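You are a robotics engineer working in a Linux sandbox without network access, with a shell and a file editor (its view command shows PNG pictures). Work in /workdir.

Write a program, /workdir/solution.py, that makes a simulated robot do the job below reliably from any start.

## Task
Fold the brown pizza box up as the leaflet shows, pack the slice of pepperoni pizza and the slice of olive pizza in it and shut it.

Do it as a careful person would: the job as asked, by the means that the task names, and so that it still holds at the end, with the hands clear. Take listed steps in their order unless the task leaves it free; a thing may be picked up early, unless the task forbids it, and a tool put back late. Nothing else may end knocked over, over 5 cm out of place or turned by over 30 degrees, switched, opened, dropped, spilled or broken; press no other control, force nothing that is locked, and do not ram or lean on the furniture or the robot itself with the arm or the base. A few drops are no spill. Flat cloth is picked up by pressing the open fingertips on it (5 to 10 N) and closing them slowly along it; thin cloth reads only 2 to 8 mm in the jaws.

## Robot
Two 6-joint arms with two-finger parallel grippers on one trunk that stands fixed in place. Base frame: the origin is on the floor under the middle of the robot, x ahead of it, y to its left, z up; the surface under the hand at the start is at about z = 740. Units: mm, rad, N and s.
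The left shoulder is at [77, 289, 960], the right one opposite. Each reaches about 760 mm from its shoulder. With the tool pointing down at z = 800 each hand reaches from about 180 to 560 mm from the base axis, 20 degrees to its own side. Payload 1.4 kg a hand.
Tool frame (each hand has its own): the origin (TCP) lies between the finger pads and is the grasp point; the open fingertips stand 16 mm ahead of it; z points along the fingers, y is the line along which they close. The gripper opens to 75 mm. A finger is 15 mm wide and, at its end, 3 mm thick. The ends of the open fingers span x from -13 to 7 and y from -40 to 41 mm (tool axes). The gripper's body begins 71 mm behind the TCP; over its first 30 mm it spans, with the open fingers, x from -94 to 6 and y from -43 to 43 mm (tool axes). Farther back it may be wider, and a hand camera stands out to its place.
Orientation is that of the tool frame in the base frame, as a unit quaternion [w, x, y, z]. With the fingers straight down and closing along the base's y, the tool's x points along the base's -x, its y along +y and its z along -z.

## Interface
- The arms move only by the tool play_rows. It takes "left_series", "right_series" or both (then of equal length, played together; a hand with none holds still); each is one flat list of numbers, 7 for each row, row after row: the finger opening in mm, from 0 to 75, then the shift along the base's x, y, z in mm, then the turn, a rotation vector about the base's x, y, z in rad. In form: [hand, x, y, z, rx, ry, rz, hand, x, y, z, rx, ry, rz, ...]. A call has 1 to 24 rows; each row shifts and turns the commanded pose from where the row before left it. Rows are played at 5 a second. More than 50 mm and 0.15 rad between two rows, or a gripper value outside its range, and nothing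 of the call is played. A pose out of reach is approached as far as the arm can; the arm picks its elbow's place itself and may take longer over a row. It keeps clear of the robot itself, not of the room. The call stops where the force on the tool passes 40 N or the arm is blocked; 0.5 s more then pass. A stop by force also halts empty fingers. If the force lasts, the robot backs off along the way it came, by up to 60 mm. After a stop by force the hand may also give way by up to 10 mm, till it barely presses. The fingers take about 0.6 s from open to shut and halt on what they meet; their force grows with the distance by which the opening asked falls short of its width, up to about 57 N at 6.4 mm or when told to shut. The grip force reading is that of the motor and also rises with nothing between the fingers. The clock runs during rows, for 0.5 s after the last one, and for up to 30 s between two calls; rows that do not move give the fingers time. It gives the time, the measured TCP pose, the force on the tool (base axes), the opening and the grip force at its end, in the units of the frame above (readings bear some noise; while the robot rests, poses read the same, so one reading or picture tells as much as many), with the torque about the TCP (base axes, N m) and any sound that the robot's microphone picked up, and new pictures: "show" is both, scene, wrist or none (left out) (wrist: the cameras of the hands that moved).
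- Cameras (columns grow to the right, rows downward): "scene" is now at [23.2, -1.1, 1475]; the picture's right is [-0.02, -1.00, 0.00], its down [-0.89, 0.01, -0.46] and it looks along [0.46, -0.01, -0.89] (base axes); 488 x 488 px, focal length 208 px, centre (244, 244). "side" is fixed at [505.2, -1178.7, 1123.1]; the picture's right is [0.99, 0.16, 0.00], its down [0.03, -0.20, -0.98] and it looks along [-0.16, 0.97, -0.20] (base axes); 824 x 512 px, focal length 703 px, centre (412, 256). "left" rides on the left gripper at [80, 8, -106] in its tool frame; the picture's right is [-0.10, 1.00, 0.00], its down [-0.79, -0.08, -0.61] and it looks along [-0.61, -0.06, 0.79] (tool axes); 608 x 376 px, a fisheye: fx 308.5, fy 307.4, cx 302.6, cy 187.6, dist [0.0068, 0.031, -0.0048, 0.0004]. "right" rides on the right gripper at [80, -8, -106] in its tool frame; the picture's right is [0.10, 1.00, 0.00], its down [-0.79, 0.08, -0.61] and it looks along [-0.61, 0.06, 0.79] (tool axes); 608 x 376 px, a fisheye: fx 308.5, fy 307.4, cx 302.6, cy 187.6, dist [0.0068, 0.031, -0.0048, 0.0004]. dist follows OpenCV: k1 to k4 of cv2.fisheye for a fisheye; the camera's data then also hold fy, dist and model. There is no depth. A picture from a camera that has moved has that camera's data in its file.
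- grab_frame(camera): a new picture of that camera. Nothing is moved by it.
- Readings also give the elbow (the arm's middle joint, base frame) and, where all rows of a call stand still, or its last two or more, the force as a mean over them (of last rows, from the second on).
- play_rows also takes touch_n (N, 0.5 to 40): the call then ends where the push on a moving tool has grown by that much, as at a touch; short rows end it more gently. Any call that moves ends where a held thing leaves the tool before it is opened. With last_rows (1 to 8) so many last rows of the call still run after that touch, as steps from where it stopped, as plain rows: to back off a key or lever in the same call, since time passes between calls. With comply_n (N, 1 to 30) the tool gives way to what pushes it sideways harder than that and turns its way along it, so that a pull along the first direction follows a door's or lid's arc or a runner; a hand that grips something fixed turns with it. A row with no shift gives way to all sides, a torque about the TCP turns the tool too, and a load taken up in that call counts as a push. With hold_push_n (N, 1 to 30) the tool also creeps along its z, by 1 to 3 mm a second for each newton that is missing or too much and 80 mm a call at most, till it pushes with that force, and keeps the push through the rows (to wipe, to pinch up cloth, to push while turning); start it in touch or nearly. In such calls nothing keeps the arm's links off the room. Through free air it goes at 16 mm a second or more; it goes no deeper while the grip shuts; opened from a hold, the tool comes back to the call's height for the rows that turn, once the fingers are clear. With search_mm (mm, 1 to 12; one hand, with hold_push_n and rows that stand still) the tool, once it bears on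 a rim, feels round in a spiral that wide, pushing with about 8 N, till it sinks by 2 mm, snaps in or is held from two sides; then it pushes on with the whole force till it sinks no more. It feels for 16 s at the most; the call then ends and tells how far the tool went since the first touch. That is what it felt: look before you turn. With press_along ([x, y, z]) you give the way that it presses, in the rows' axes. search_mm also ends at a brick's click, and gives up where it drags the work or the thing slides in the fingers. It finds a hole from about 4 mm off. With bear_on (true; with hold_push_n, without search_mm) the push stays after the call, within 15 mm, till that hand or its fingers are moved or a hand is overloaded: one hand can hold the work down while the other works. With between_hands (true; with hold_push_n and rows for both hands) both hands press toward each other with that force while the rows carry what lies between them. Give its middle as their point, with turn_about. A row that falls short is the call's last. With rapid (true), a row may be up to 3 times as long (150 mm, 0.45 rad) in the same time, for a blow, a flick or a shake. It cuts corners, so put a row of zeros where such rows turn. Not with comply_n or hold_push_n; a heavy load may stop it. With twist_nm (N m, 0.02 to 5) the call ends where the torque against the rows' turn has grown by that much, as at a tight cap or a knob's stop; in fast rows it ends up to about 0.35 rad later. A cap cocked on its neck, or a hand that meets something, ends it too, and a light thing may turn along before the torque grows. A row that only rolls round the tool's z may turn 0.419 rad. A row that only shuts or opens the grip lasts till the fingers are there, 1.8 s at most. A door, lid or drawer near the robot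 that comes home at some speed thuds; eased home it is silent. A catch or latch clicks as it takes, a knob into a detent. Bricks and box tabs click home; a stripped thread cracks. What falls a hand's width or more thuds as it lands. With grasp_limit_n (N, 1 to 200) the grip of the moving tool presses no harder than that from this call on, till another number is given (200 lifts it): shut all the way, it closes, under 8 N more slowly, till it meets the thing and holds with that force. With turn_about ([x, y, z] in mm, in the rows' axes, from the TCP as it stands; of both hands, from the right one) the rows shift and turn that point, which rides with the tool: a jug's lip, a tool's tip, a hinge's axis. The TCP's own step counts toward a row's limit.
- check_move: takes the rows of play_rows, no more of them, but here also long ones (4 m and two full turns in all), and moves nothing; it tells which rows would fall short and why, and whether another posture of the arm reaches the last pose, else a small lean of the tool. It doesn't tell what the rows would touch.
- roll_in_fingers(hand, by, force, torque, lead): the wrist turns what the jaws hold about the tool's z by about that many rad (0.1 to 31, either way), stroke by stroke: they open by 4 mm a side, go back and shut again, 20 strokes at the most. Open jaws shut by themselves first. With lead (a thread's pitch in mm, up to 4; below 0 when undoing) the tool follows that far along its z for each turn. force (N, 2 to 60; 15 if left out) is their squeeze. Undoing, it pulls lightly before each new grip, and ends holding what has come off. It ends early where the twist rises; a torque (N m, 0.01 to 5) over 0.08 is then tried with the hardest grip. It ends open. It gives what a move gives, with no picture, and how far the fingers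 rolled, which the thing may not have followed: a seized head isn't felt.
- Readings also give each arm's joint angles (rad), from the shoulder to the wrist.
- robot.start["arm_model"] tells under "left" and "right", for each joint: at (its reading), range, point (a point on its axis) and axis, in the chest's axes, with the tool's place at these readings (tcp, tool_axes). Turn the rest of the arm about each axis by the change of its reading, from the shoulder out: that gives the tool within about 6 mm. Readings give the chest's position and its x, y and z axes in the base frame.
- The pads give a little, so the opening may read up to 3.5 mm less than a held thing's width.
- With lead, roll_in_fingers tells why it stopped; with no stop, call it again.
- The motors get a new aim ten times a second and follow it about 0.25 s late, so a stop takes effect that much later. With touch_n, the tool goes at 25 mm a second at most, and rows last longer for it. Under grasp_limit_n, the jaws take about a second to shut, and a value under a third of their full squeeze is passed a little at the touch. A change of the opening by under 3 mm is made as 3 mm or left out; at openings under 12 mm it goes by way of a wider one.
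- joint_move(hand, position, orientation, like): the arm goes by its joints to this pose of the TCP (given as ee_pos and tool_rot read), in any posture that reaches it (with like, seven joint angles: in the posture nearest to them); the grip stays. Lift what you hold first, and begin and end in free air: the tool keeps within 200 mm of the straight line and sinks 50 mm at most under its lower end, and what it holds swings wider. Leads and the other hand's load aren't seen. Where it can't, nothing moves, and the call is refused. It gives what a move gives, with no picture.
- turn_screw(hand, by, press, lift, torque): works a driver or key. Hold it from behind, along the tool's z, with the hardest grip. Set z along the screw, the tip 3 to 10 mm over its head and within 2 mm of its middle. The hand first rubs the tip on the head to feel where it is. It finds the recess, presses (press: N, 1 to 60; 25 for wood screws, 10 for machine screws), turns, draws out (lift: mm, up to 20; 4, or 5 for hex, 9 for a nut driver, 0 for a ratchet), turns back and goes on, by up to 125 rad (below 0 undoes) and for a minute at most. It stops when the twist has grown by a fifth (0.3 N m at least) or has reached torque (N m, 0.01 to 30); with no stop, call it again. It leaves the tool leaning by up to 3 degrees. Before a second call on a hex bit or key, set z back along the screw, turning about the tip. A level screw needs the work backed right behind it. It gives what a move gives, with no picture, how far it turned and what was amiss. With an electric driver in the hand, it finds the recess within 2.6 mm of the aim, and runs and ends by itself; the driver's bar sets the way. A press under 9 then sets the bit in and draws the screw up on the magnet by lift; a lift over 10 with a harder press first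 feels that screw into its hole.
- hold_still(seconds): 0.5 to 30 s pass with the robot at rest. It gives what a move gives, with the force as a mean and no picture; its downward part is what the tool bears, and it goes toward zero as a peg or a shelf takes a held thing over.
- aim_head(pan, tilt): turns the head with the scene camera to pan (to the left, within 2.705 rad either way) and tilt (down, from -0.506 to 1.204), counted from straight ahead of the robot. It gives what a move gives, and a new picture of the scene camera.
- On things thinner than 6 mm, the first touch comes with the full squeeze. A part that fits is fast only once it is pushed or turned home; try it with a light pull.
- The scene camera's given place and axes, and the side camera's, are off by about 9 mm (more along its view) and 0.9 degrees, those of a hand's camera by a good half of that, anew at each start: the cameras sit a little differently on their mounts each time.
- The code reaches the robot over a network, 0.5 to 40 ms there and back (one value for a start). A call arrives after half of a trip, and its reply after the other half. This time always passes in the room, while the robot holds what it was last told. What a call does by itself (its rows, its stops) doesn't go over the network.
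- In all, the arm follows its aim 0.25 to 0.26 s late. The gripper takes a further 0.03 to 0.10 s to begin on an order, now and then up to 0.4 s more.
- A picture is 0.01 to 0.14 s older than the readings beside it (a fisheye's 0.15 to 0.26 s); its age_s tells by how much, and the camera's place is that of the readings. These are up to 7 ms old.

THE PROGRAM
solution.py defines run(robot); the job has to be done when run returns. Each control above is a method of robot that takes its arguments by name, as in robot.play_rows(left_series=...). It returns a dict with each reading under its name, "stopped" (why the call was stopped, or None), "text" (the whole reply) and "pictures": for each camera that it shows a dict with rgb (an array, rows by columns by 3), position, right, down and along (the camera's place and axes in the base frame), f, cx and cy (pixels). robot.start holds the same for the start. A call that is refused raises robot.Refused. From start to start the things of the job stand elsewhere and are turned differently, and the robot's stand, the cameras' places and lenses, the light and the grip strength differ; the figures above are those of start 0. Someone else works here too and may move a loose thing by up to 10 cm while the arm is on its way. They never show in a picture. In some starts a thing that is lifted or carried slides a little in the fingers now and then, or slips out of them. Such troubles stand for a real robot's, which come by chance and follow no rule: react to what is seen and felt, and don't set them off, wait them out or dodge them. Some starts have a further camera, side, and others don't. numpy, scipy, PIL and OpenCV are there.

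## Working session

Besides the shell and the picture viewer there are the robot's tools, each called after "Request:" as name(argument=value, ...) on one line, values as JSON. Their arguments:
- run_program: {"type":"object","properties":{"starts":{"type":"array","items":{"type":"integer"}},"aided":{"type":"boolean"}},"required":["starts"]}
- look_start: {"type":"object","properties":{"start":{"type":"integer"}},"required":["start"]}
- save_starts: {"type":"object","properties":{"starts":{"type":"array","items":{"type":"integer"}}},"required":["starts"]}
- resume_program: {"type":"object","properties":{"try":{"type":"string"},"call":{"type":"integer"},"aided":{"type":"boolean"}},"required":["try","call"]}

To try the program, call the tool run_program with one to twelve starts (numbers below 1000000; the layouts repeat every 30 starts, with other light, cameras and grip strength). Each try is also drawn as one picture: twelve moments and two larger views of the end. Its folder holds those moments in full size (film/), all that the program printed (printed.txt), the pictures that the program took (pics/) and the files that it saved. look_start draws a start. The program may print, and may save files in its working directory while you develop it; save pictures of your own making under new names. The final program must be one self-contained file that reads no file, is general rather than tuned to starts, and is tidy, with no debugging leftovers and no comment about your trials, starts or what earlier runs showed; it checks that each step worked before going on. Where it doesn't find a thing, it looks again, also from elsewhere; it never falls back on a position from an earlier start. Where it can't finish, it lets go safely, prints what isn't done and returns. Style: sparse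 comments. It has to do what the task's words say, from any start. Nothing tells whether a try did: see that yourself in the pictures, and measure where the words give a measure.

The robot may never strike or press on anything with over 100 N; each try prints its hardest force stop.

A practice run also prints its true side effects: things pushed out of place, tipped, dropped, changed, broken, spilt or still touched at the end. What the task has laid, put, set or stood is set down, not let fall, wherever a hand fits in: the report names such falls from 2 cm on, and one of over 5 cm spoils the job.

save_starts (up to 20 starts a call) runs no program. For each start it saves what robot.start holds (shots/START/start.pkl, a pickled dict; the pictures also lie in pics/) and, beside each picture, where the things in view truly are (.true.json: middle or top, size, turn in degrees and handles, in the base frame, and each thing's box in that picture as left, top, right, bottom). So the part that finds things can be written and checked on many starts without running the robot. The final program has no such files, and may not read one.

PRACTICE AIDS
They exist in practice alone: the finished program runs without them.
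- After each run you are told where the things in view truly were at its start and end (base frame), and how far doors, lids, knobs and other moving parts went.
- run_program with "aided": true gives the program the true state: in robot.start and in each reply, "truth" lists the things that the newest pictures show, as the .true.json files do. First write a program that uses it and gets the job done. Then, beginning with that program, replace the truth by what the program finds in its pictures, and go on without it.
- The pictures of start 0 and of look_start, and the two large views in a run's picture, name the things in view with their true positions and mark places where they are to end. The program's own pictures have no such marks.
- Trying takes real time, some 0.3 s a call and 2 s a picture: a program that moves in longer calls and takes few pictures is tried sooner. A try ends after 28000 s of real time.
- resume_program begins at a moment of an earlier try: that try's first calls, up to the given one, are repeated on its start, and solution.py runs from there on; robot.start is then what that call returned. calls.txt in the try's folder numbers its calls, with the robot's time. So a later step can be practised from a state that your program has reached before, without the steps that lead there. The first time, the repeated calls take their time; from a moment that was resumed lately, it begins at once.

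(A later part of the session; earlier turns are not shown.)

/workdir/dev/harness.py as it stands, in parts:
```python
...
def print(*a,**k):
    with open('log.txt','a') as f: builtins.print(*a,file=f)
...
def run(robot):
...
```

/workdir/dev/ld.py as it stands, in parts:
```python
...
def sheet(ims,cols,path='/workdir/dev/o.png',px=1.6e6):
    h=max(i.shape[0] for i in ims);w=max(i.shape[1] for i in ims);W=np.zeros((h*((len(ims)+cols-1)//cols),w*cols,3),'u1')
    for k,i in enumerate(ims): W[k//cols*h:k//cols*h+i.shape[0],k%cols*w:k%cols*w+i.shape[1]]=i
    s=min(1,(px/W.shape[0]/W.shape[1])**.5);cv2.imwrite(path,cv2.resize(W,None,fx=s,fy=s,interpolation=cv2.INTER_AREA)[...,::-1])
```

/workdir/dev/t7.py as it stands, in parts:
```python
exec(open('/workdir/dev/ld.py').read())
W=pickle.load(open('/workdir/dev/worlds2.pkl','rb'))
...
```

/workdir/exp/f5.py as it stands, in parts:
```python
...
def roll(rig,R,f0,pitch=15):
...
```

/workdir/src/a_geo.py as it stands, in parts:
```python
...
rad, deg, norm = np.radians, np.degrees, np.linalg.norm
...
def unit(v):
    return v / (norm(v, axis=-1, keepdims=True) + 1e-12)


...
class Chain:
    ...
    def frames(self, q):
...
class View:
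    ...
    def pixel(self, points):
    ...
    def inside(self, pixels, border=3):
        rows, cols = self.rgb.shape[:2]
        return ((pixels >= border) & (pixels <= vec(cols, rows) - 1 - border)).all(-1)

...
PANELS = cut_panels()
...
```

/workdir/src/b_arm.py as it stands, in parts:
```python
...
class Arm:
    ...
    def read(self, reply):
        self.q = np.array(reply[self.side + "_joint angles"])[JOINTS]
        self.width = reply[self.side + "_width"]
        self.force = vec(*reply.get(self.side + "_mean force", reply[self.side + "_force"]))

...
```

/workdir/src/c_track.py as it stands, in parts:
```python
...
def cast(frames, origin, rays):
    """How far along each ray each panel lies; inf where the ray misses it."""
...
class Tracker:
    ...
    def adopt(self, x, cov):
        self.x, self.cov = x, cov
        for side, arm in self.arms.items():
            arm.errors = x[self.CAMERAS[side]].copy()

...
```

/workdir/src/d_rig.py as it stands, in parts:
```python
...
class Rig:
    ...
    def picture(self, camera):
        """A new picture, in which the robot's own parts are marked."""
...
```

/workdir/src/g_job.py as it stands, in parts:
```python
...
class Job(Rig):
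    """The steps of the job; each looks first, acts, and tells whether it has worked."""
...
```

```bash
cd /workdir && cat src/e_moves.py dev/harness.py; cat dev/mk.sh dev/sum.sh dev/lg.sh dev/sub.py dev/ld.py dev/dry.py
```

```text
class Pose:
    """Fingertips, tool axes and opening in some frame, and the force and torque to press with."""

    def __init__(self, p, r, opening=0.0, force=(0, 0, 0), torque=(0, 0, 0)):
        self.p, self.r, self.opening, self.push = p, r, opening, vec(*force, *torque)

    def off(self, shift, opening=None):
        return Pose(self.p + shift, self.r, self.opening if opening is None else opening)

    def at(self, place):
        r = turn(Z, place[2])
        return Pose(vec(*place[:2], TABLE + CARD / 2) + r @ self.p, r @ self.r, self.opening,
                    r @ self.push[:3], r @ self.push[3:])


def upward(angle, sign=1):
    return vec(0, sign * np.cos(rad(angle)), np.sin(rad(angle)))


def along_folds(sign, lengths, angles):
    """A point on the outer face of the front (-1) or back (1) row of panels, and the way it folds."""
    sums = np.cumsum(angles)
    normal = upward(sums[-1] + 90, sign)
    point = sum(length * upward(angle, sign) for length, angle in zip(lengths, sums))
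    return sign * 91.5 * Y + point - normal * CARD / 2, normal


def on_inner(front, top, inner, reach):
    return along_folds(-1, (48.2, 6.8, reach), (front, top, inner))


def on_lid(back, lid, reach):
    return along_folds(1, (48.2, reach), (back, lid))


def on_flap(lid, flap, reach):
    return along_folds(1, (48.2, 173.1, reach), (90, lid, flap))


class Creaser:
    """One finger pins the card beside a crease while the other raises the panel beyond it."""

    def __init__(self, hinge, along, flip, pitch):
        _, point, self.out, _ = PANELS[hinge]
        self.axis, self.pitch = cross(self.out, Z), pitch
        self.point = point + along * self.axis + (6 * abs(np.sin(rad(pitch))) - CARD / 2) * Z
        self.heading = deg(np.arctan2(self.axis[1], self.axis[0])) + flip
        self.cost = abs(pitch) + abs(along) / 20

    @classmethod
    def ways(cls, hinge):
        return [cls(hinge, *way) for way in grid((-30, 0, 30), (0, 180), (-10, 0, 10, 20))]

    def pose(self, lean, width, back, height=CARD, opening=None, press=0, roll=0, pull=0, share=1):
        r = attitude(self.heading, self.out * lean, self.pitch)
        half = r[:, 1] * np.sign(r[:, 1] @ self.out) * (width / 2 + 1.25)
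        return Pose(self.point - back * self.out + height * Z + half, r,
                    width if opening is None else opening, -press * Z - pull * self.out,
                    cross(half * share, press * Z) + roll * self.axis)

    def keys(self):
        return [self.pose(5.5, 75, 22, 75), self.pose(5.5, 75, 22, press=18, share=0),
                self.pose(-33, 62, 20, press=23, roll=270, pull=3),
                self.pose(-33, 50, 46, press=23, roll=250, pull=3),
                self.pose(-25, 28, 46, press=23, roll=-60, pull=3)]


class Sweeper:
    """The shut fingertips swing an ear in; only their very end touches it, low down."""

    EDGES = unit(grid((0, -0.88), (-0.25, 0.25), [-1]))

    def __init__(self, hinge, side_frame, heading, twist, lean):
        self.hinge, self.frame = hinge, side_frame
        self.heading, self.twist, self.lean = heading, twist, lean
        self.path = [self.pose(angle) for angle in np.linspace(-12, EAR_FOLD, 5)]
        self.cost = np.mean([deg(np.arccos(-pose.r[2, 2])) for pose in self.path]) / 3 + abs(twist) / 60

    @classmethod
    def ways(cls, hinge, folds):
        frame = panel_frames(None, folds)[PANELS[hinge][0]]
        return [cls(hinge, frame, *way, lean) for way in grid(range(0, 360, 30), range(-90, 91, 45))
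                for lean in ((0, 0), (0, 16), (0, -16), (0, -32), (-18, 0))]

    def pose(self, angle, force=1.4):
        _, point, out, _ = PANELS[self.hinge]
        (p, r), axis = self.frame, cross(out, Z)
        ear = r @ turn(axis, rad(angle))
        tool = attitude(self.heading + self.twist * angle / EAR_FOLD, self.lean)
        ahead = unit(r @ turn(axis, rad(max(angle, 15)))[:, 2] * vec(1, 1, 0))
        for _ in range(2):
            edge = max(self.EDGES @ tool.T, key=ahead.dot)
            over = np.arcsin(edge @ ahead) + rad(np.interp(angle, [45, 120], [3, -8]))
            tool = turn(unit(cross(ahead, edge)), max(0, over)) @ tool
        behind = CARD / 2 + np.abs(ear[:, 2] @ tool) @ vec(6, 2.5, 0)
        tip = p + r @ vec(99.5 * self.hinge[1], point[1], 0) + 46 * ear @ out - behind * ear[:, 2]
        return Pose(tip, tool, force=force * ear[:, 2])

    def hover(self, angle):
        return self.pose(angle).off(vec(16 * self.hinge[1], 0, 70))

    def keys(self):
        return [self.hover(-12), *self.path]


class Presser:
    """The shut fingertips press on one spot."""

    LEANS = [(0, 0)] + [size * turn(Z, rad(angle))[:2, 0] for size in (18, 36)
                        for angle in range(0, 360, 45)]

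    def __init__(self, spot, heading, lean, cost):
        self.pose, self.cost = Pose(spot, attitude(heading, lean), force=-20 * Z), cost + norm(lean) / 12

    @classmethod
    def ways(cls, hinge):
        spots = [(0, -40), (0, 40), *grid((-60, 0, 60), (-175, 170, 240))]
        return [cls(vec(*spot, 2), heading, lean, norm(spot - PANELS[hinge][1][:2]) / 60)
                for spot in spots for heading in range(0, 360, 60) for lean in cls.LEANS]

    def keys(self):
        return [self.pose]


class Pincher:
    """Grips a side wall, or the doubled front wall, from above."""

    def __init__(self, wall, along, flip, lean):
        self.wall, self.along, self.flip, self.lean = wall, along, flip, lean
        self.cost = abs(lean) / 10

    @classmethod
    def ways(cls, walls):
        return [cls(wall, *way) for wall in walls
                for way in grid((-35, 0, 35), (0, 180), (-30, -15, 0, 15, 30))]

    def pose(self, height, opening=0.0, force=(0, 0, 0), wall=None, aside=0):
        wall = wall or self.wall
        _, point, out, _ = PANELS[wall]
        axis = np.abs(cross(out, Z))
        p = point + axis * self.along + out * (aside - 3.4 * (wall == "front")) + height * Z
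        return Pose(p, attitude(90 * axis[1] + self.flip, axis * self.lean), opening, force)

    def keys(self):
        return [self.pose(72, 45), self.pose(14)]


class SideHolder(Pincher):
    """Holds first one side wall, then the other, upright while the front wall is rolled."""

    @classmethod
    def ways(cls):
        ways = [cls(("side", -1), *way) for way in grid((30, 45, 55), (0, 180), (5, 15, 25, 33, 40))]
        for way in ways:
            way.cost = abs(way.lean - 15) / 10 + abs(way.along - 45) / 20
        return [way for way in ways if way.flip or way.along + way.lean < 40]

    def keys(self):
        press, far = (0, -3, -20), ("side", 1)
        return [self.pose(28), *[self.pose(4, 0, press)] * 3, self.pose(72, 45),
                self.pose(72, 45, wall=far), *[self.pose(4, 0, press, far)] * 3]


class Crosswise:
    """A hand whose jaws open along the box, so that its pads lie along the cross creases."""

    OFFSETS, PITCHES, USUAL = (-40, -20, 0, 20), (0, 10, 20, 30), (0, 0)

    def __init__(self, offset, flip, pitch):
        self.offset, self.flip, self.pitch = offset, flip, -pitch if flip else pitch
        self.cost = abs(offset - self.USUAL[0]) / 15 + abs(pitch - self.USUAL[1]) / 5 + flip / 60

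    @classmethod
    def ways(cls):
        return [cls(*way) for way in grid(cls.OFFSETS, (0, 180), cls.PITCHES)]

    def pose(self, point, lean, width=0.0, finger=0, force=(0, 0, 0), squeeze=0):
        """The front (-1) or the back (1) fingertip at a point."""
        half = finger * width / 2 * upward(-lean)
        p = point + self.offset * X - half + 6 * abs(np.sin(rad(self.pitch))) * upward(90 - lean)
        return Pose(p, attitude(self.flip, (0, lean), self.pitch), width - squeeze, force,
                    cross(half, Z * force[2]))


class Roller(Crosswise):
    """Raises the front wall and rolls the inner wall over the ears."""

    OFFSETS, PITCHES, USUAL = (-42, -22, 0, 20), (5, 15, 22, 29, 36), (-22, 15)

    @property
    def tab(self):
        return 2.7 * (abs(self.offset) > 30)

    def under(self, y, z, force=(0, 0, 0)):
        return self.pose(vec(0, y - self.tab, z), -36, force=force)

    def raising(self, angle):
        edge, normal = on_inner(angle, 8, 7, 44.5 + self.tab)
        return self.pose(edge - 12.5 * upward(max(angle + 15, 63), -1) - 2.5 * Y,
                         np.interp(angle, [10, 60], [-36, -30]),
                         force=2.3 * normal + np.interp(angle, [10, 50], [2, 0]) * Y)

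    def rolling(self, top, inner, reach, lean, force, width=None, squeeze=0):
        point, normal = on_inner(90.5, top, inner, reach)
        jaws = upward(-lean)
        point = point - 2.5 * jaws * (normal @ jaws > 0) - 1.5 * upward(90 - lean)
        width = width or max((point[1] + 92.9) / jaws[1], 8.4)
        return self.pose(point, lean, width, 1, normal * force if np.isscalar(force) else force, squeeze)

    def rolled(self, angle):
        top = min(angle - 13, 97)
        return self.rolling(top, angle - top, np.interp(angle, [60, 100], [32, 39]),
                            np.interp(angle, [60, 100, 160], [-38, -30, 3]),
                            vec(0, 6, -4) + np.interp(angle, [100, 160], [0, 1]) * vec(0, -3, 2))

    def squeezing(self, lean, opening):
        return self.pose(vec(0, -92.9 + max(opening, 9) / 2, 14), lean, opening, force=(0, 1, -1))

    def keys(self):
        bent = self.rolling(46, 16, 32, -38, (0, 0, -7))
        return [self.under(-208, 6), self.raising(50), self.raising(90), bent, bent, bent,
                self.rolled(110), self.rolled(160), self.rolled(160).off(60 * Z, 35)]


class Latcher:
    """The shut fingertips lie across the ridge of the front wall and press on it."""

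    def __init__(self, along, heading, lean):
        self.along, self.r = along, attitude(heading, (-lean, 0))
        self.cost = abs(along) / 15 + abs(heading % 180 - 90) / 15 + lean / 5

    @classmethod
    def ways(cls):
        return [cls(*way) for way in grid((-30, 0, 30), (50, 90, 130, 230, 270, 310), (0, 12, 24))]

    def ridge(self, height, force=0):
        return Pose(vec(self.along, -86.5, 51.5 + height), self.r, force=-force * Z)

    def keys(self):
        return [self.ridge(30), self.ridge(0, 22)]


class Tilter(Crosswise):
    """Grips the front wall, tips the lid off the table, and holds the box down."""

    USUAL = -20, 10

    def grip(self, tilt=0, force=0):
        point = turn(X, rad(tilt)) @ vec(0, 3.5, 24) - 91.5 * Y
        return self.pose(point, -tilt, force=-force * Z)

    def keys(self):
        return [self.grip().off(50 * Z, 45), self.grip(9, 5), *[self.grip(0, 15)] * 3]


class Lifter(Crosswise):
    """The shut fingers lift the end of the lid, which raises the back wall."""

    OFFSETS, PITCHES = (-40, -20, 0, 20, 40), (-15, 0, 10, 20, 30)

    def under(self, y, z):
        return self.pose(vec(0, y, z), 35)

    def raising(self, back, lid=6):
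        edge, normal = on_lid(back, lid, 173)
        return self.pose(edge - 14 * upward(max(back + lid, 62)) + 2.5 * Y,
                         np.interp(back, [30, 90], [35, 24]), force=1.2 * normal)

    def keys(self):
        return [self.under(365, 50), self.under(335, 8), *map(self.raising, (30, 60, 90))]


class Lowerer(Lifter):
    """Brings the lid over, and then backs the box up."""

    def lowering(self, lid):
        point, normal = on_lid(90, lid, np.interp(lid, [6, 40], [159, 105]))
        return self.pose(point + 2.5 * Y, np.interp(lid, [6, 40], [24, 35]), force=2 * normal)

    def backing(self, force=0):
        return self.pose(vec(0, 95.5, 41), 35, force=-force * Y)

    def keys(self):
        return [self.raising(22).off(45 * upward(55)), self.raising(90), self.lowering(30),
                *[self.lowering(60)] * 2, *[self.backing(4)] * 3]


class Tucker(Crosswise):
    """Holds the front wall's ridge, tucks the flap in behind it and presses the lid down."""

    USUAL = 0, 5

    def holding(self):
        return self.pose(vec(0, -88, 49.6), -50, 9, 1, (0, 3.5, -18))

    def tucking(self, lid, flap, force):
        point, normal = on_flap(lid, flap, 24)
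        pose = self.pose(point, -30, 34, -1)
        return Pose(pose.p, pose.r, 34, force * normal)

    def pressing(self, height, force=0):
        return self.pose(vec(0, -65, 49.6 + height), -15, force=-force * Z)

    def keys(self):
        return [*[self.holding()] * 4, self.tucking(57, 55, 0).off(vec(0, 0, 30)),
                self.tucking(64, 80, 2.5), self.tucking(79, 101, 4), self.pressing(0, 6)]


class Server:
    """Takes a slice by its cut sides, next to its centre of weight, and lays it in the box."""

    def __init__(self, flip, pitch, lean, berth=None):
        self.grip, self.berth = (flip, pitch, lean), berth
        self.r = attitude(flip - 90, (lean, 0), pitch)
        low = 3 + 4 * abs(np.sin(rad(pitch))) + 14 * abs(np.sin(rad(lean)))
        self.p = vec(0, 5 + pitch / 6 if flip else 11 - pitch / 6, low - CARD / 2)
        self.cost = abs(pitch) / 8 + lean ** 2 / 16 + flip / 120

    @classmethod
    def ways(cls):
        return [cls(*way) for way in grid((0, 180), range(-20, 51, 10), range(-16, 17, 4))]

    def pose(self, place, floor, opening):
        """In the frame in which the slice has that place."""
        spin = turn(Z, place[2])
        return Pose(vec(*place[:2], floor) + spin @ self.p, spin @ self.r, opening)

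    def keys(self):
        if self.berth is None:
            return [self.pose(np.zeros(3), floor, 70) for floor in (BOARD[2], 85)]
        return [self.pose(self.berth, floor, 56) for floor in (CARD, 85)]


class Raker:
    """The parted fingertips draw a far slice nearer; x points from the shoulder to the slice."""

    def __init__(self, beyond, pull, pitch):
        self.beyond, self.pull, self.pitch, self.cost = beyond, pull, pitch, pitch / 4

    def pose(self, share, height):
        return Pose(self.beyond * X + share * self.pull + height * Z, attitude(0, pitch=self.pitch), 24)

    def keys(self):
        return [self.pose(0, 70), self.pose(0, 17), self.pose(1, 17), self.pose(1, 70)]


class Dragger:
    """The open fingertips press on the flat blank and slide it."""

    def __init__(self, spot, heading, pitch):
        self.spot, self.r, self.cost = spot, attitude(heading, pitch=pitch), pitch / 8

    @classmethod
    def ways(cls):
        return [cls(vec(*spot, 0), *way) for spot in grid((-35, 0, 35), (-35, 35))
                for way in grid(range(0, 360, 45), (0, 15, 30))]

    def pose(self, height, force=(0, 0, 0)):
        return Pose(self.spot + height * Z, self.r, 75, force)

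    def keys(self):
        return [self.pose(72), self.pose(2, -8 * Z)]


class Viewer:
    """The hand's camera looks down at a spot."""

    def __init__(self, spot, heading, lean, distance):
        r = attitude(heading, lean)
        self.pose, self.cost = Pose(spot - distance * r[:, 2], r, 75), norm(lean) / 8 + distance / 40

    @classmethod
    def ways(cls, spot, distances=(110, 160)):
        return [cls(spot, heading, lean, distance) for heading in range(0, 360, 30)
                for lean in Presser.LEANS for distance in distances]

    def keys(self):
        return [self.pose]
import pickle,time,os,builtins,traceback
np.set_printoptions(precision=1,suppress=True,linewidth=200)
def print(*a,**k):
    with open('log.txt','a') as f: builtins.print(*a,file=f)
TN={'front':'front wall','top':'wall top','inner':'inner wall','back':'back wall','lid':'lid','flap':'lid flap'}
for _s,_n in((1,'right'),(-1,'left')):
    TN.update({('side',_s):_n+' side',('front ear',_s):_n+' front ear',('back ear',_s):_n+' back ear',('wing',_s):_n+' lid wing'})
def short(n): return n if isinstance(n,str) else ''.join(w[0] for w in n[0].split())+('+' if n[1]>0 else '-')
class Abort(Exception): pass
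class Spy:
    KNOWN=('stopped','text','clock','truth','pictures','taken','chest','head pan','left_','right_','left joints allow','right joints allow','stops so far')
    def __init__(s,robot,n=0):
        s.r=robot;s.start=robot.start;s.Refused=robot.Refused;s.n=n;s.A={};s.job=None;s.note(robot.start)
    def note(s,r):
        s.clock=r.get('clock',0);s.last=r;s.T={t['name']:t for t in r.get('truth',[])}
        s.live={h:s.T['brown pizza box '+TN[h]]['now'] for h in HINGES if 'brown pizza box '+TN[h] in s.T}
        ch={h:v for h,v in s.live.items() if abs(v-s.A.get(h,0))>1.5};s.A.update(ch);return ch
    def place(s):
        b=s.T.get('brown pizza box')
        if not b: return None
        a=[(np.array(s.T['brown pizza box '+TN[h]]['pivot'][:2]),PANELS[h][1][:2]) for h in('front','back',('side',1),('side',-1)) if h in s.live]+[(np.array(b['centre'][:2]),np.zeros(2))]
        return least_squares(lambda x:np.r_[np.concatenate([x[:2]+turn(Z,x[2])[:2,:2]@q-p for p,q in a]),deg(x[2])-b['yaw']],[*b['centre'][:2],rad(b['yaw'])]).x
    def __getattr__(s,name):
        f=getattr(s.r,name)
        def g(**kw):
            try: r=f(**kw)
            except s.Refused as e:
                print('! refused',name,e);raise
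            s.n+=1;ch=s.note(r)
            if r.get('stopped'): print(f'! {s.n}',r['stopped'][:110])
            for k in r:
                if not k.startswith(s.KNOWN): print(f'! {s.n}',k,str(r[k])[:120])
            if name=='play_rows' and s.job:
                st=[x for x in traceback.extract_stack()[:-2] if x.name not in('settle','visit','look','viewpoint','insist')][-1];b=s.T.get('brown pizza box',{});B=turn(Z,s.job.box.x[2]);o=''
                for a in s.job.arms.values():
                    a.read(r)
                    if a.side+'_series' in kw: o+=f" {a.side[0]}{np.round((a.pose()[0]-vec(*s.job.box.x[:2],741.4))@B)} lag{a.lag()@B} w{a.width} g{r.get(a.side+'_grip_force')} F{np.round(a.force@B)}"
                print(f'    {s.n} {st.name}:{st.lineno}{re.sub(r"  +"," ",o)} |',' '.join(f'{short(h)}={v:.0f}' for h,v in ch.items()),*map(int,b.get('centre',[])),b.get('yaw'),b.get('tilt'))
            if STRICT and ('held thing' not in (r.get('stopped') or 'held thing') or any('out of reach' in k for k in r)): raise Abort('stop')
            return r
        return g
class Dev(Job):
    offset=None
    def picture(s,camera):
        v=super().picture(camera);r=s.robot;os.makedirs('v',exist_ok=True);pic=dict(r.last['pictures'][camera]);cv2.imwrite(f'v/{r.n:04d}_{camera}.jpg',pic.pop('rgb')[...,::-1],[1,97,cv2.IMWRITE_JPEG_SAMPLING_FACTOR,0x111111])
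        v.rec=dict(n=r.n,cam=camera,pic=pic,x=s.box.x.copy(),cov=s.box.cov.astype('f8'),arms={k:(a.q,a.drift,a.width) for k,a in s.arms.items()},live=r.live,A=dict(r.A),place=r.place(),offset=s.offset,T={k:t for k,t in r.T.items() if 'pizza box ' not in k or 'leaflet' in k},by=[x.name for x in traceback.extract_stack()[-5:-1]],hinges=None)
        pickle.dump(v.rec,open(f'v/{r.n:04d}.pkl','wb'));return v
    def track(s,view,hinges=()):
        view.rec['hinges']=hinges;pickle.dump(view.rec,open(f'v/{view.rec["n"]:04d}.pkl','wb'))
        ok=super().track(view,hinges);r=s.robot;o=f'  L{r.n} {view.name[0]} {"ok" if ok else "NO"}';t=r.place();bad=False
        if t is not None and s.offset is not None:
            e=(s.box.place-t-s.offset)*vec(1,1,57.3);o+=f' e{e}'
            if np.abs(e*vec(1,1,2)).max()>5:
                bad=True
                if RESCUE: s.box.adopt(np.r_[t+s.offset,s.box.folds,view.rec['x'][17:]],s.box.cov)
        for h,v in r.live.items():
            d=s.box.angle(h)-v
            if h in hinges or abs(d)>4: o+=f' {short(h)}={v:.0f}{d:+.0f}'
            if abs(d)>4:
                bad|=h in hinges
                if RESCUE: s.box.expect(h,v,1.5)
        print(o,'BAD' if bad else '');return ok or RESCUE
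    def true_slice(s,kind):
        t=s.robot.T.get(f'slice of {kind} pizza')
        if t is None or s.offset is None: return None
        p=vec(*t['centre'][:2],0)-vec(*s.origin[:2],0);return vec(*(turn(Z,s.offset[2])@p)[:2]+s.origin[:2]+s.offset[:2],rad(t['yaw'])+s.offset[2])
    def survey(s):
        ok=super().survey();r=s.robot;t=r.place()
        if t is not None: s.origin=t;s.offset=s.box.place-t;print('  offset',s.offset*vec(1,1,57.3))
        print('  box',s.box.place*vec(1,1,57.3),'board',s.board*vec(1,1,57.3),'leaflet',s.things['leaflet'][0],'edge',s.edge[0][0].round(),s.edge[1]);return ok
    def prepare(s,*a,**k):
        t=time.process_time();o=super().prepare(*a,**k);n=len(o)//2
        print('  plan',s.box.place*vec(1,1,57.3),*[f'{x.side[0]}:{type(w).__name__}'+','.join(f'{k[:3]}{np.round(v)}' for k,v in vars(w).items() if k in('offset','flip','pitch','along','lean','heading','twist','grip','berth','cost')) for x,w in zip(o[:n],o[n:])],f'{time.process_time()-t:.0f}s');return o
    def carry(s,arm,way,path):
        print('  carry',arm.side[0],getattr(way,'wall','drag'),path[0]*vec(1,1,57.3),path[-1]*vec(1,1,57.3));super().carry(arm,way,path)
    def let_go(s):
        print('! FAILED',*traceback.format_exc().strip().split('\n')[-1:],[f'{x.name}:{x.lineno}' for x in traceback.extract_tb(__import__('sys').exc_info()[2])])
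        if STRICT: raise Abort('failed')
        super().let_go()
def flat(o): return {k:v for k,v in vars(o).items() if k not in('robot','arms','left','right','box','chain','planner')}
def run(robot):
    spy=Spy(robot);first=0;key=tuple(robot.start['left_joint angles'])+tuple(robot.start['right_joint angles'])+(robot.start['clock'],)
    if robot.start['clock']>1:
        import glob
        C=[pickle.load(open(f,'rb')) for f in glob.glob('/workdir/runs/*/ck*.key')];_,run_,k=min((np.abs(np.array(c[0])-key).sum(),c[1],c[2]) for c in C)
        f=[f for f in glob.glob('/workdir/runs/*/ck*.key') if pickle.load(open(f,'rb'))[1:]==(run_,k)][0]
        spy.n,first,spy.start,spy.A,D=pickle.load(open(f[:-3]+'pkl','rb'));job=Dev(spy);print('RESUMED',f)
        for o,d in zip((job,job.left,job.right,job.box),D): vars(o).update(d)
    else: job=Dev(spy)
    real=find_slice
    def spied(view,kind,floor,*a):
        p,m=real(view,kind,floor,*a);t=job.true_slice(kind);e=None if t is None else vec(*(p-t)[:2],deg(wrap(p[2]-t[2])));print(f'  S{spy.n}',kind,p*vec(1,1,57.3),f'{m:.2f}',e)
        return (t,1) if RESCUE and t is not None and np.abs(e).max()>14 else (p,m)
    globals()['find_slice']=spied
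    spy.job=job;uid=time.time()
    try:
        for i,step in enumerate(job.steps()):
            if i<first: continue
            if i>=LAST: break
            if i>first:
                job.left.wait(1);job.play();r=spy.last
                pickle.dump((tuple(r['left_joint angles'])+tuple(r['right_joint angles'])+(r['clock'],),uid,i),open(f'ck{i}.key','wb'))
                pickle.dump((spy.n,i,dict(spy.start,pictures={k:dict(p,rgb=p['rgb'][:2,:2]) for k,p in spy.start['pictures'].items()}),spy.A,[flat(o) for o in(job,job.left,job.right,job.box)]),open(f'ck{i}.pkl','wb'))
            print(f'STEP {i} call {spy.n} {spy.clock:.0f}s cpu{time.process_time():.0f}',step[0]);job.achieve(*step)
        for a in job.arms.values(): job.park(a)
        print('END done',spy.n,spy.clock)
    except Exception as e:
        print('END',spy.n,repr(e),[f'{x.name}:{x.lineno}' for x in traceback.extract_tb(e.__traceback__)][1:])
    spy.grab_frame(camera='scene');print('FINAL',' '.join(f'{short(h)}={v:.0f}' for h,v in {**spy.A,**spy.live}.items()))
#!/bin/bash
# usage: mk.sh 'STRICT=1;RESCUE=1;LAST=99'
cd /workdir; { echo "import os;os.environ['OPENBLAS_NUM_THREADS']='1'"; for f in src/[a-y]_*.py dev/harness.py; do cat $f; echo; echo; done; echo "STRICT=1;RESCUE=1;LAST=99;$1"; } > solution.py; python3 -c "import solution"
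#!/bin/bash
for r in /workdir/runs/$1*; do echo "== $(basename $r) $(grep '^STEP' $r/log.txt | awk '{printf "%s:%s ", $2, $4}')"; grep '^!\|^END\|^FINAL' $r/log.txt | sed 's/<run_path>.//; s/(the readings are.*\[/[/; s/(the readings are.*//; s/; the commanded pose.*//; s/the force on the tool passed its limit/F/; s/stopped in row/row/; s/.achieve:[0-9]*., //' | grep -v "FAILED Failed: row" | cut -c1-${2:-130} | awk -v n=${3:-12} '{a[NR]=$0} END{for(i=1;i<=NR;i++) if(i<=n-2||i>NR-2) print a[i]}'; done
#!/bin/bash
# lg.sh run-glob from to
awk -v a=$2 -v b=$3 '{n=$1; if($1=="!")n=$2; if($1 ~ /^L[0-9]/)n=substr($1,2); if(n+0>=a && n+0<=b) print}' /workdir/runs/$1/log.txt | sed 's/^ *//; s/\. / /g; s/\.\]/]/g; s/\[ /[/g' | cut -c1-${4:-170}
def sub(p,*prs):
    p=p if '/' in p else __import__('glob').glob('/workdir/src/*'+p+'.py')[0]
    s=open(p).read()
    for a,b in zip(prs[::2],prs[1::2]):
        assert a in s,a
        s=s.replace(a,b)
    open(p,'w').write(s)
import json,glob,pickle,sys,time
for f in sorted(glob.glob('/workdir/src/[a-y]_*.py')): exec(open(f).read())
np.set_printoptions(precision=1,suppress=True,linewidth=200)
def shot(s):
    T={}
    for f in glob.glob(f'/workdir/shots/{s}/pics/*.true.json'):
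        for t in json.load(open(f))['things']: T[t['name']]=t
    return pickle.load(open(f'/workdir/shots/{s}/start.pkl','rb')),T
def sheet(ims,cols,path='/workdir/dev/o.png',px=1.6e6):
    h=max(i.shape[0] for i in ims);w=max(i.shape[1] for i in ims);W=np.zeros((h*((len(ims)+cols-1)//cols),w*cols,3),'u1')
    for k,i in enumerate(ims): W[k//cols*h:k//cols*h+i.shape[0],k%cols*w:k%cols*w+i.shape[1]]=i
    s=min(1,(px/W.shape[0]/W.shape[1])**.5);cv2.imwrite(path,cv2.resize(W,None,fx=s,fy=s,interpolation=cv2.INTER_AREA)[...,::-1])
"""Kinematic dry run: vision replaced by expectations."""
import sys,os,pickle;sys.path.insert(0,'/workdir');os.makedirs('/tmp/dry',exist_ok=True);os.chdir('/tmp/dry');open('log.txt','w')
import solution as S,numpy as np,traceback,time
W=pickle.load(open('/workdir/dev/worlds2.pkl','rb'))
class Mock:
    class Refused(Exception): pass
    n=rows=0
    def reply(s,cam=None):
        r={'stopped':None,'text':'','clock':1.0,'pictures':{},'heard':'click'};s.n+=1
        for n,a in s.job.arms.items(): r.update({n+'_joint angles':np.insert(a.q_plan,2,0),n+'_width':max(a.opening,s.w),n+'_force':[0,0,0],n+'_grip_force':0})
        if cam: r['pictures'][cam]=s.start['pictures'][cam]
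        return r
    def play_rows(s,**k): s.rows+=max(len(v)//7 for n,v in k.items() if 'series' in n);return s.reply()
    def grab_frame(s,camera): return s.reply(camera)
for k in map(int,sys.argv[1:]):
    w=W[k];m=Mock();m.w=2;m.start=pickle.load(open(f'/workdir/shots/{k}/start.pkl','rb'));j=m.job=S.Job(m);t0=time.time()
    S.Tracker.update=S.Tracker.see_fingertips=S.Job.track=lambda *a,**k:1
    S.find_box=lambda *a:(w['box'].copy(),1);S.find_board=lambda *a:(w['board'],1);S.find_leaflet=lambda *a:(w['leaflet'],1);S.find_table_edge=lambda *a:w['edges'][0]
    S.find_slice=lambda v,kind,*a:(w['slices'][S.KINDS.index(kind)],1)
    rake=j.rake;j.rake=lambda a,kind:(rake(a,kind),w['slices'][S.KINDS.index(kind)].__setitem__(slice(2),w['board'][:2]))
    car=j.carry;nc=[];j.carry=lambda *a:(nc.append(i),car(*a))
    def lg(): raise
    j.let_go=lg
    try:
        for i,st in enumerate(j.steps()): m.w=43 if 'pack' in st[0] else 1;j.achieve(*st)
        print(k,'ok',m.n,m.rows,nc,round(time.time()-t0),flush=True)
    except S.Failed as e: print(k,'step',i,e,[f'{x.name}:{x.lineno}' for x in traceback.extract_tb(e.__traceback__)][-5:],flush=True)
```

```bash
cd /workdir && cat src/c_find.py && ls runs/064_start22/v | wc -l && ls runs/06[1-4]*/v/*.pkl | wc -l && nproc && python3 -c "import numba" ; python3 -c "import cv2,scipy,numpy;print(cv2.__version__,scipy.__version__,numpy.__version__)"; python3 -c "import sklearn"; python3 -c "import torch"; free -g
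```

```text
BOARD = vec(70, 120, 12)
SHEET = vec(135, 210, 265)
SLICE_TOP, SLICE_LENGTH, SLICE_TAPER = 12.0, 99.0, rad(18.5)
TOPPINGS = np.array([[0, -9, 0], [-11.5, 16.5, 0], [10.5, 14.5, 0]])


def grid(*axes):
    return np.stack(np.meshgrid(*axes, indexing="ij"), -1).reshape(-1, len(axes)).astype(float)


def placed(places, points):
    """Points of a thing in the base frame, for stacked places (x, y, turn) on the table."""
    x, y, angle = (np.asarray(places)[..., i, None] for i in range(3))
    c, s, (u, v, w) = np.cos(angle), np.sin(angle), points.T
    return np.stack([x + c * u - s * v, y + s * u + c * v, TABLE + w + 0 * x], -1)


def best_place(score, seeds, spread):
    """Climb from the best seeds to the place of the highest score."""
    random = np.random.default_rng(0)
    marks = np.concatenate([score(part) for part in np.array_split(seeds, len(seeds) // 1000 + 1)])
    places = seeds[np.argsort(-marks)[:16]]
    for share in 0.62 ** np.arange(8):
        strays = np.r_[np.zeros((1, 3)), random.normal(0, share, (40, 3)) * spread]
        tried = places[:, None] + strays
        marks = score(tried)
        keep = np.argsort(-marks.max(1))[:len(places) * 2 // 3 + 1]
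        places = tried[keep, marks[keep].argmax(1)]
    return places[0], marks.max()


def contrast(view, image, inner, outer):
    """A score of places: how much more the image holds at the inner points than at the outer."""
    def mean(places, points):
        return view.pick(image, placed(places, points)).mean(-1)

    return lambda places: (mean(places, inner) - mean(places, outer)) / 2


def brownness(view):
    """1 for card and wood, -1 for other things, 0 where it is too dark to tell."""
    red, blue = view.smooth[..., 0], view.smooth[..., 2]
    warm = (red - blue) / (red + blue + 10)
    plain = np.percentile(warm[red > 60], 20)
    brown = np.clip((warm - plain - 0.15) / 0.06, -1, 1)
    return np.where((red > 60) | (brown > 0.9), brown, 0) * view.free


def find_box(view, folds, near=None):
    """The box's place; near an earlier one, if that is given."""
    eye = view.p if near is None else (view.p - vec(*near[:2], 0)) @ turn(Z, near[2])
    shadow = np.zeros((200, 200), "u1")
    for name, (p, r) in panel_frames(np.zeros(3), folds).items():
        rays = p + PANELS[name][3] @ r.T - eye
        corners = eye + rays * (TABLE - eye[2]) / rays[:, 2:]
        cv2.fillPoly(shadow, [np.int32(np.round(corners[:, :2] / 5 + 100))], 1)
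    depth = cv2.blur(shadow.astype("f4"), (11, 11))
    inner, outer = (np.c_[np.argwhere(band)[::13, ::-1] * 5.0 - 500, np.zeros(-(-band.sum() // 13))]
                    for band in ((shadow > 0) & (depth < 0.99), (shadow == 0) & (depth > 0.01)))
    if near is None:
        seeds = grid(np.arange(175, 700, 30), np.arange(-500, 550, 30), rad(np.arange(-180, 180, 10)))
    else:
        seeds = near + grid(*[np.arange(-160, 161, 20)] * 2, rad(np.arange(-42, 43, 7)))
    return best_place(contrast(view, brownness(view), inner, outer), seeds, vec(12, 12, 0.07))


def find_board(view, frames):
    brown = brownness(view)
    for name, (p, r) in frames.items():
        view.paint(brown, p + PANELS[name][3] @ r.T, 0)
    spots = grid(np.arange(-77, 78, 14), np.arange(-127.5, 128, 15), BOARD[2:])
    depth = (BOARD - np.abs(spots))[:, :2].min(1)
    score = contrast(view, brown, spots[(depth > 0) & (depth < 25)], spots[depth < 0])
    seeds = grid(np.arange(175, 800, 25), np.arange(-550, 550, 25), rad(np.arange(0, 180, 18)))
    return best_place(score, seeds, vec(10, 10, 0.12))


def find_leaflet(views):
    """The middle of the foot of the white sheet that leans beyond the work."""
    rim = np.array([[t, side, 0, side] for t in np.linspace(0.05, 0.9, 7) for side in (-1, 1)]
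                   + [[0, t, -1, 0] for t in np.linspace(-0.95, 0.95, 16)]
                   + [[1, t, 1, 0] for t in np.linspace(-0.9, 0.9, 6)])
    plane = np.array([SHEET * vec(1, 0, 1), SHEET * Y])
    spots, out = rim[:, :2] @ plane, rim[:, 2:] @ unit(plane)
    whites = [np.where(view.free & (brownness(view) < 0), np.log(view.smooth.min(2) + 10), np.nan)
              for view in views]

    def score(places):
        total = 0
        for view, white in zip(views, whites):
            for width in (5, 14):
                inner, outer = (view.pick(white, placed(places, spots + side * width * out), np.nan)
                                for side in (-1, 1))
                total += np.nan_to_num(np.clip((inner - outer) / 0.2, -0.3, 1)).mean(-1) / 2
        return total

    seeds = grid(np.arange(400, 900, 20), np.arange(-400, 600, 40), rad(np.arange(-48, 49, 6)))
    return best_place(score, seeds, vec(10, 20, 0.05))


def board_block(place):
    return block(vec(*place[:2], TABLE), turn(Z, place[2]), -BOARD, BOARD)


def slice_block(place, floor):
    return block(vec(*place[:2], TABLE + floor), turn(Z, place[2]), (-32, -50, 0), (32, 50, 18))


def leaflet_block(place):
    r = turn(Z, place[2]) @ turn(Y, np.arctan2(SHEET[0], SHEET[2]))
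    return block(vec(*place[:2], TABLE), r, (-6, -SHEET[1] - 15, 0), (150, SHEET[1] + 15, 305))


def find_table_edge(views, middle, out, least):
    """The first long straight edge that lies at least so far out from a point: a point, a normal."""
    reach, found = np.arange(least, least + 260, 3.0), []
    for angle in rad(np.arange(-12, 12.1, 1)):
        normal = turn(Z, angle) @ out
        lines = (middle + reach[:, None, None] * normal
                 + np.linspace(-300, 300, 60)[:, None] * cross(Z, normal))
        steps = []
        for view in views:
            light = np.where(view.free & (brownness(view) < 0.5), np.log(view.smooth[..., 2] + 10), np.nan)
            inner = view.pick(light, lines - 6 * normal, np.nan)
            outer = view.pick(np.where(view.free, np.log(view.smooth[..., 2] + 10), np.nan),
                              lines + 6 * normal, np.nan)
            steps.append(np.abs(inner - outer))
        steps = np.hstack(steps)
        share = (steps > 0.12).sum(1) / (np.isfinite(steps).sum(1) + 6)
        found += [(far - 60 * mark, far, angle) for far, mark in zip(reach, share) if mark > 0.45]
    _, far, angle = min(found, default=(0, least, 0))
    normal = turn(Z, angle) @ out
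    return middle + far * normal, normal


def slice_pattern(kind):
    """Points on a slice's top, and how light its cheese, crust and toppings are there."""
    spots = grid(np.arange(-33, 34, 2.2), np.arange(-48, 50, 2.2), [0])
    tipped = spots + Y * SLICE_LENGTH / 2
    radius = norm(tipped, axis=1)
    beyond = np.abs(tipped[:, 0]) * np.cos(SLICE_TAPER) - tipped[:, 1] * np.sin(SLICE_TAPER)
    nearest = norm(spots[:, None] - TOPPINGS, axis=2).min(1)
    topping = nearest < 9.5 if kind == "pepperoni" else np.abs(nearest - 4.4) < 2
    light = np.where(topping, -1.3, np.interp(radius, [81, 83, 86, 89], [0, -0.9, -0.8, -0.35]))
    keep = (beyond < -1) & (radius < 95)
    return spots[keep], unit(light[keep] - light[keep].mean())


def find_slice(view, kind, floor, middle, span):
    """The place of a slice that lies on a floor of that height, and how well it matches."""
    spots, pattern = slice_pattern(kind)
    spots = spots + Z * (floor + SLICE_TOP)
    green = np.log(view.smooth[..., 1] + 10)
    steps = np.arange(-span, span, 2.0)
    ground = grid(middle[0] + steps, middle[1] + steps, [TABLE + floor + SLICE_TOP])
    flat = view.pick(np.where(view.free, green, 0), ground).reshape(len(steps), -1)
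    dark = cv2.morphologyEx(flat, cv2.MORPH_BLACKHAT, np.ones((15, 15), "u1"))
    dark = gaussian_filter(dark, 2.5)
    peaks = np.where(dark == cv2.dilate(dark, np.ones((7, 7), "u1")), dark, 0).ravel()
    seeds = [[*(ground[i] - turn(Z, angle) @ TOPPINGS[0])[:2], angle]
             for i in np.argsort(-peaks)[:40] for angle in rad(np.arange(-180, 180, 10))]

    def score(places):
        seen = view.pick(green, placed(places, spots))
        seen = seen - seen.mean(-1, keepdims=True)
        return seen @ pattern / np.sqrt(dot(seen, seen) + 0.01 * len(spots))

    return best_place(score, np.array(seeds), vec(2, 2, 0.08))
164
848
2
4.12.0 1.16.1 2.3.5
               total        used        free      shared  buff/cache   available
Mem:               3           0           3           0           0           3
Swap:              0           0           0Traceback (most recent call last):
  File "<string>", line 1, in <module>
    import numba
ModuleNotFoundError: No module named 'numba'
Traceback (most recent call last):
  File "<string>", line 1, in <module>
    import sklearn
ModuleNotFoundError: No module named 'sklearn'
Traceback (most recent call last):
  File "<string>", line 1, in <module>
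    import torch
ModuleNotFoundError: No module named 'torch'
```

```bash
cd /workdir && grep -h '^  S[0-9]' runs/064*/log.txt runs/063*/log.txt | head -30; grep -c '^  L' runs/06[1-4]*/log.txt; grep -h '^  L' runs/06[1-4]*/log.txt | grep -c BAD
```

```text
  S559 pepperoni [ 353.5  -65.  -171.1] 0.84 [-2.8 -7.4 -2.1]
  S559 olive [454.4 -23.6  11.6] 0.80 [-1.2 -5.7 -1.3]
  S563 pepperoni [ 352.4  -52.8 -170.4] 0.87 [-3.9  4.8 -1.3]
  S587 olive [450.6 -19.    8.4] 0.72 [-5.1 -1.  -4.5]
  S590 olive [ 444.9   16.9 -169.4] 0.55 [-10.7  34.9 177.7]
  S584 pepperoni [ 524.1 -100.9  -14.1] 0.55 [ 101.5  -13.7 -175.6]
  S584 olive [524.9 -99.8 -16.4] 0.82 [-3.5  2.4  0.2]
  S605 pepperoni [422.2 -81.6 160.9] 0.88 [-0.3  5.6 -0.5]
  S630 olive [ 529.8 -101.1  -17.6] 0.86 [ 1.4  1.1 -1. ]
  S633 olive [535.7 -67.2 159.8] 0.56 [  7.2  35.  176.4]
  S501 pepperoni [ 513.5 -354.6 -107.2] 0.89 [ 6.7 -5.3 -1.2]
  S501 olive [ 520.4 -244.8   75.5] 0.85 [ 3.8 -2.4 -0.6]
  S504 olive [ 518.6 -241.4   75.9] 0.87 [ 2.   1.  -0.2]
  S528 pepperoni [ 513.  -353.3 -106.6] 0.89 [ 6.2 -4.  -0.6]
  S531 pepperoni [ 515.9 -351.  -105.9] 0.91 [ 9.1 -1.8  0. ]
runs/061_start22/log.txt:42
runs/061_start29/log.txt:5
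runs/062_start0/log.txt:22
runs/062_start22/log.txt:26
runs/062_start26/log.txt:14
runs/062_start29/log.txt:23
runs/063_start22/log.txt:16
runs/064_start0/log.txt:76
runs/064_start15/log.txt:72
runs/064_start2/log.txt:24
runs/064_start21/log.txt:78
runs/064_start22/log.txt:65
runs/064_start26/log.txt:63
runs/064_start29/log.txt:65
runs/064_start8/log.txt:64
132
```

```bash
cd /workdir && cat > dev/ev.py <<'EOF'
"""Offline access to recorded pictures."""
import os;os.environ['OMP_NUM_THREADS']=os.environ['OPENBLAS_NUM_THREADS']='1'
exec(open('/workdir/dev/ld.py').read())
cv2.setNumThreads(1)
def short(n): return n if isinstance(n,str) else ''.join(w[0] for w in n[0].split())+('+' if n[1]>0 else '-')
class Fake:
    class Refused(Exception): pass
    def grab_frame(s,camera): return {'pictures':{camera:s.pic}}
_J={}
def job_of(run):
    if run not in _J:
        f=Fake();f.start=pickle.load(open(sorted(glob.glob(run+'/ck*.pkl') or glob.glob('/workdir/runs/*'+run[run.rindex('_'):]+'/ck*.pkl'))[0],'rb'))[2];_J[run]=Job(f)
    return _J[run]
def load(path):
    if not path.endswith('pkl'):
        a,b,c=path.split(':');path=f'/workdir/runs/{int(a):03d}_start{b}/v/{int(c):04d}.pkl'
    rec=pickle.load(open(path,'rb'));job=job_of(path[:path.index('/v/')])
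    rec['id']=':'.join(str(int(v)) for v in re.findall(r'(\d+)_start(\d+)/v/(\d+)',path)[0])
    job.robot.pic=dict(rec['pic'],rgb=cv2.imread(path[:-4]+'_'+rec['cam']+'.jpg')[...,::-1].copy())
    job.box.adopt(rec['x'].copy(),rec['cov'].copy())
    for k,(q,d,w) in rec['arms'].items(): a=job.arms[k];a.q=a.q_plan=q;a.drift=d;a.width=w
    return job,job.picture(rec['cam']),rec
def draw(view,frames,col=(0,255,0),im=None,k=1):
    im=cv2.resize(view.rgb,None,fx=k,fy=k,interpolation=cv2.INTER_CUBIC) if im is None else im
    for j,(name,(p,r)) in enumerate(frames.items()):
        o=p+PANELS[name][3]@r.T
        for a,b in zip(o,np.roll(o,-1,0)):
            P=a+(b-a)*np.linspace(0,1,int(norm(b-a)/3)+2)[:,None];h=cast(frames,view.p,unit(P-view.p));h[:,j]=np.inf
            for u in view.pixel(P[h.min(1)>norm(P-view.p,axis=1)-2]):
                if view.inside(u,0): u=((u+.5)*k).astype(int);im[u[1]:u[1]+2,u[0]:u[0]+2]=col
    return im
def label(im,t):
    cv2.putText(im,t,(4,16),0,.55,(0,0,0),3);cv2.putText(im,t,(4,16),0,.55,(255,255,0),1);return im
def paths(pat='06[1-4]*'): return sorted(glob.glob(f'/workdir/runs/{pat}/v/*.pkl'))
EOF
cat > /tmp/a.py <<'EOF'
exec(open('/workdir/dev/ev.py').read())
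P=paths('064_start22');ims=[]
for p in P:
    rec=pickle.load(open(p,'rb'));print(rec['n'],rec['cam'][0],'/'.join(rec['by'][-2:]),[short(h) for h in rec['hinges'] or []],end='; ')
EOF
python3 /tmp/a.py
```

```text
3 s survey/survey []; 6 l survey/survey []; 9 l survey/survey []; 12 l survey/survey []; 15 l survey/survey []; 19 l survey/survey []; 23 l survey/survey []; 27 r survey/survey []; 30 r survey/survey []; 33 r survey/survey []; 37 r survey/survey []; 41 r survey/survey []; 45 r survey/survey []; 50 l crease/look ['s+']; 58 l crease/look ['s+']; 66 l crease/look ['s+']; 72 l crease/look ['s+']; 77 l crease/look ['s+']; 85 l crease/look ['s+']; 93 l crease/look ['s+']; 100 l crease/look ['s+']; 107 l crease/look ['s+']; 110 l pinch/look []; 124 l carry/look []; 127 l crease/look ['s-']; 134 l crease/look ['s-']; 139 l crease/look ['s-']; 145 l crease/look ['s-']; 154 l crease/look ['s-']; 160 l crease/look ['s-']; 167 l crease/look ['s-']; 172 l pinch/look []; 184 l carry/look []; 191 r fold_ear/look ['s+', 'fe+']; 202 r fold_ear/inspect ['s+', 'fe+']; 207 l pinch/look []; 221 l carry/look []; 228 r fold_ear/look ['s-', 'fe-']; 237 r fold_ear/inspect ['s-', 'fe-']; 244 l fold_ear/look ['s+', 'be+']; 252 l fold_ear/inspect ['s+', 'be+']; 256 l pinch/look []; 265 l carry/look []; 272 l fold_ear/look ['s-', 'be-']; 283 l fold_ear/inspect ['s-', 'be-']; 288 l pinch/look []; 297 r roll_front/inspect []; 313 l roll_front/look ['front']; 319 l pinch/look []; 329 r roll_front/look []; 351 l roll_front/inspect ['front']; 355 l latch/look []; 366 l crease/look ['w+']; 374 l crease/look ['w+']; 383 l crease/look ['w+']; 393 l crease/look ['w+']; 399 l crease/look ['w+']; 403 l pinch/look []; 411 l carry/look []; 415 l crease/look ['w-']; 421 l crease/look ['w-']; 428 l crease/look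 ['w-']; 435 l crease/look ['w-']; 441 l crease/look ['w-']; 445 l crease/look ['flap']; 453 l crease/look ['flap']; 462 l crease/look ['flap']; 471 l crease/look ['flap']; 476 r raise_back/look []; 492 r raise_back/look []; 497 r raise_back/inspect ['back']; 501 r pack/find_slices []; 504 r achieve/pack []; 515 r pack/look []; 525 r pack/look []; 528 r pack/find_slices []; 531 r achieve/pack []; 542 r pack/look []; 553 r pack/look []; 557 r shut/inspect ['back']; 570 r shut/look ['lid', 'flap']; 597 r shut/inspect ['lid']; 
```

```bash
cd /workdir && cat > /tmp/a.py <<'EOF'
exec(open('/workdir/dev/ev.py').read())
ims=[]
for n in (66,110,191,202,283,313,329,351,383,462,492,497,557,570,597,515):
    job,v,rec=load(f'64:22:{n}');ims.append(label(v.rgb.copy(),f'{n} '+rec['by'][-2]))
sheet(ims,4,px=2.4e6)
EOF
python3 /tmp/a.py
```

```text
(no output)
```

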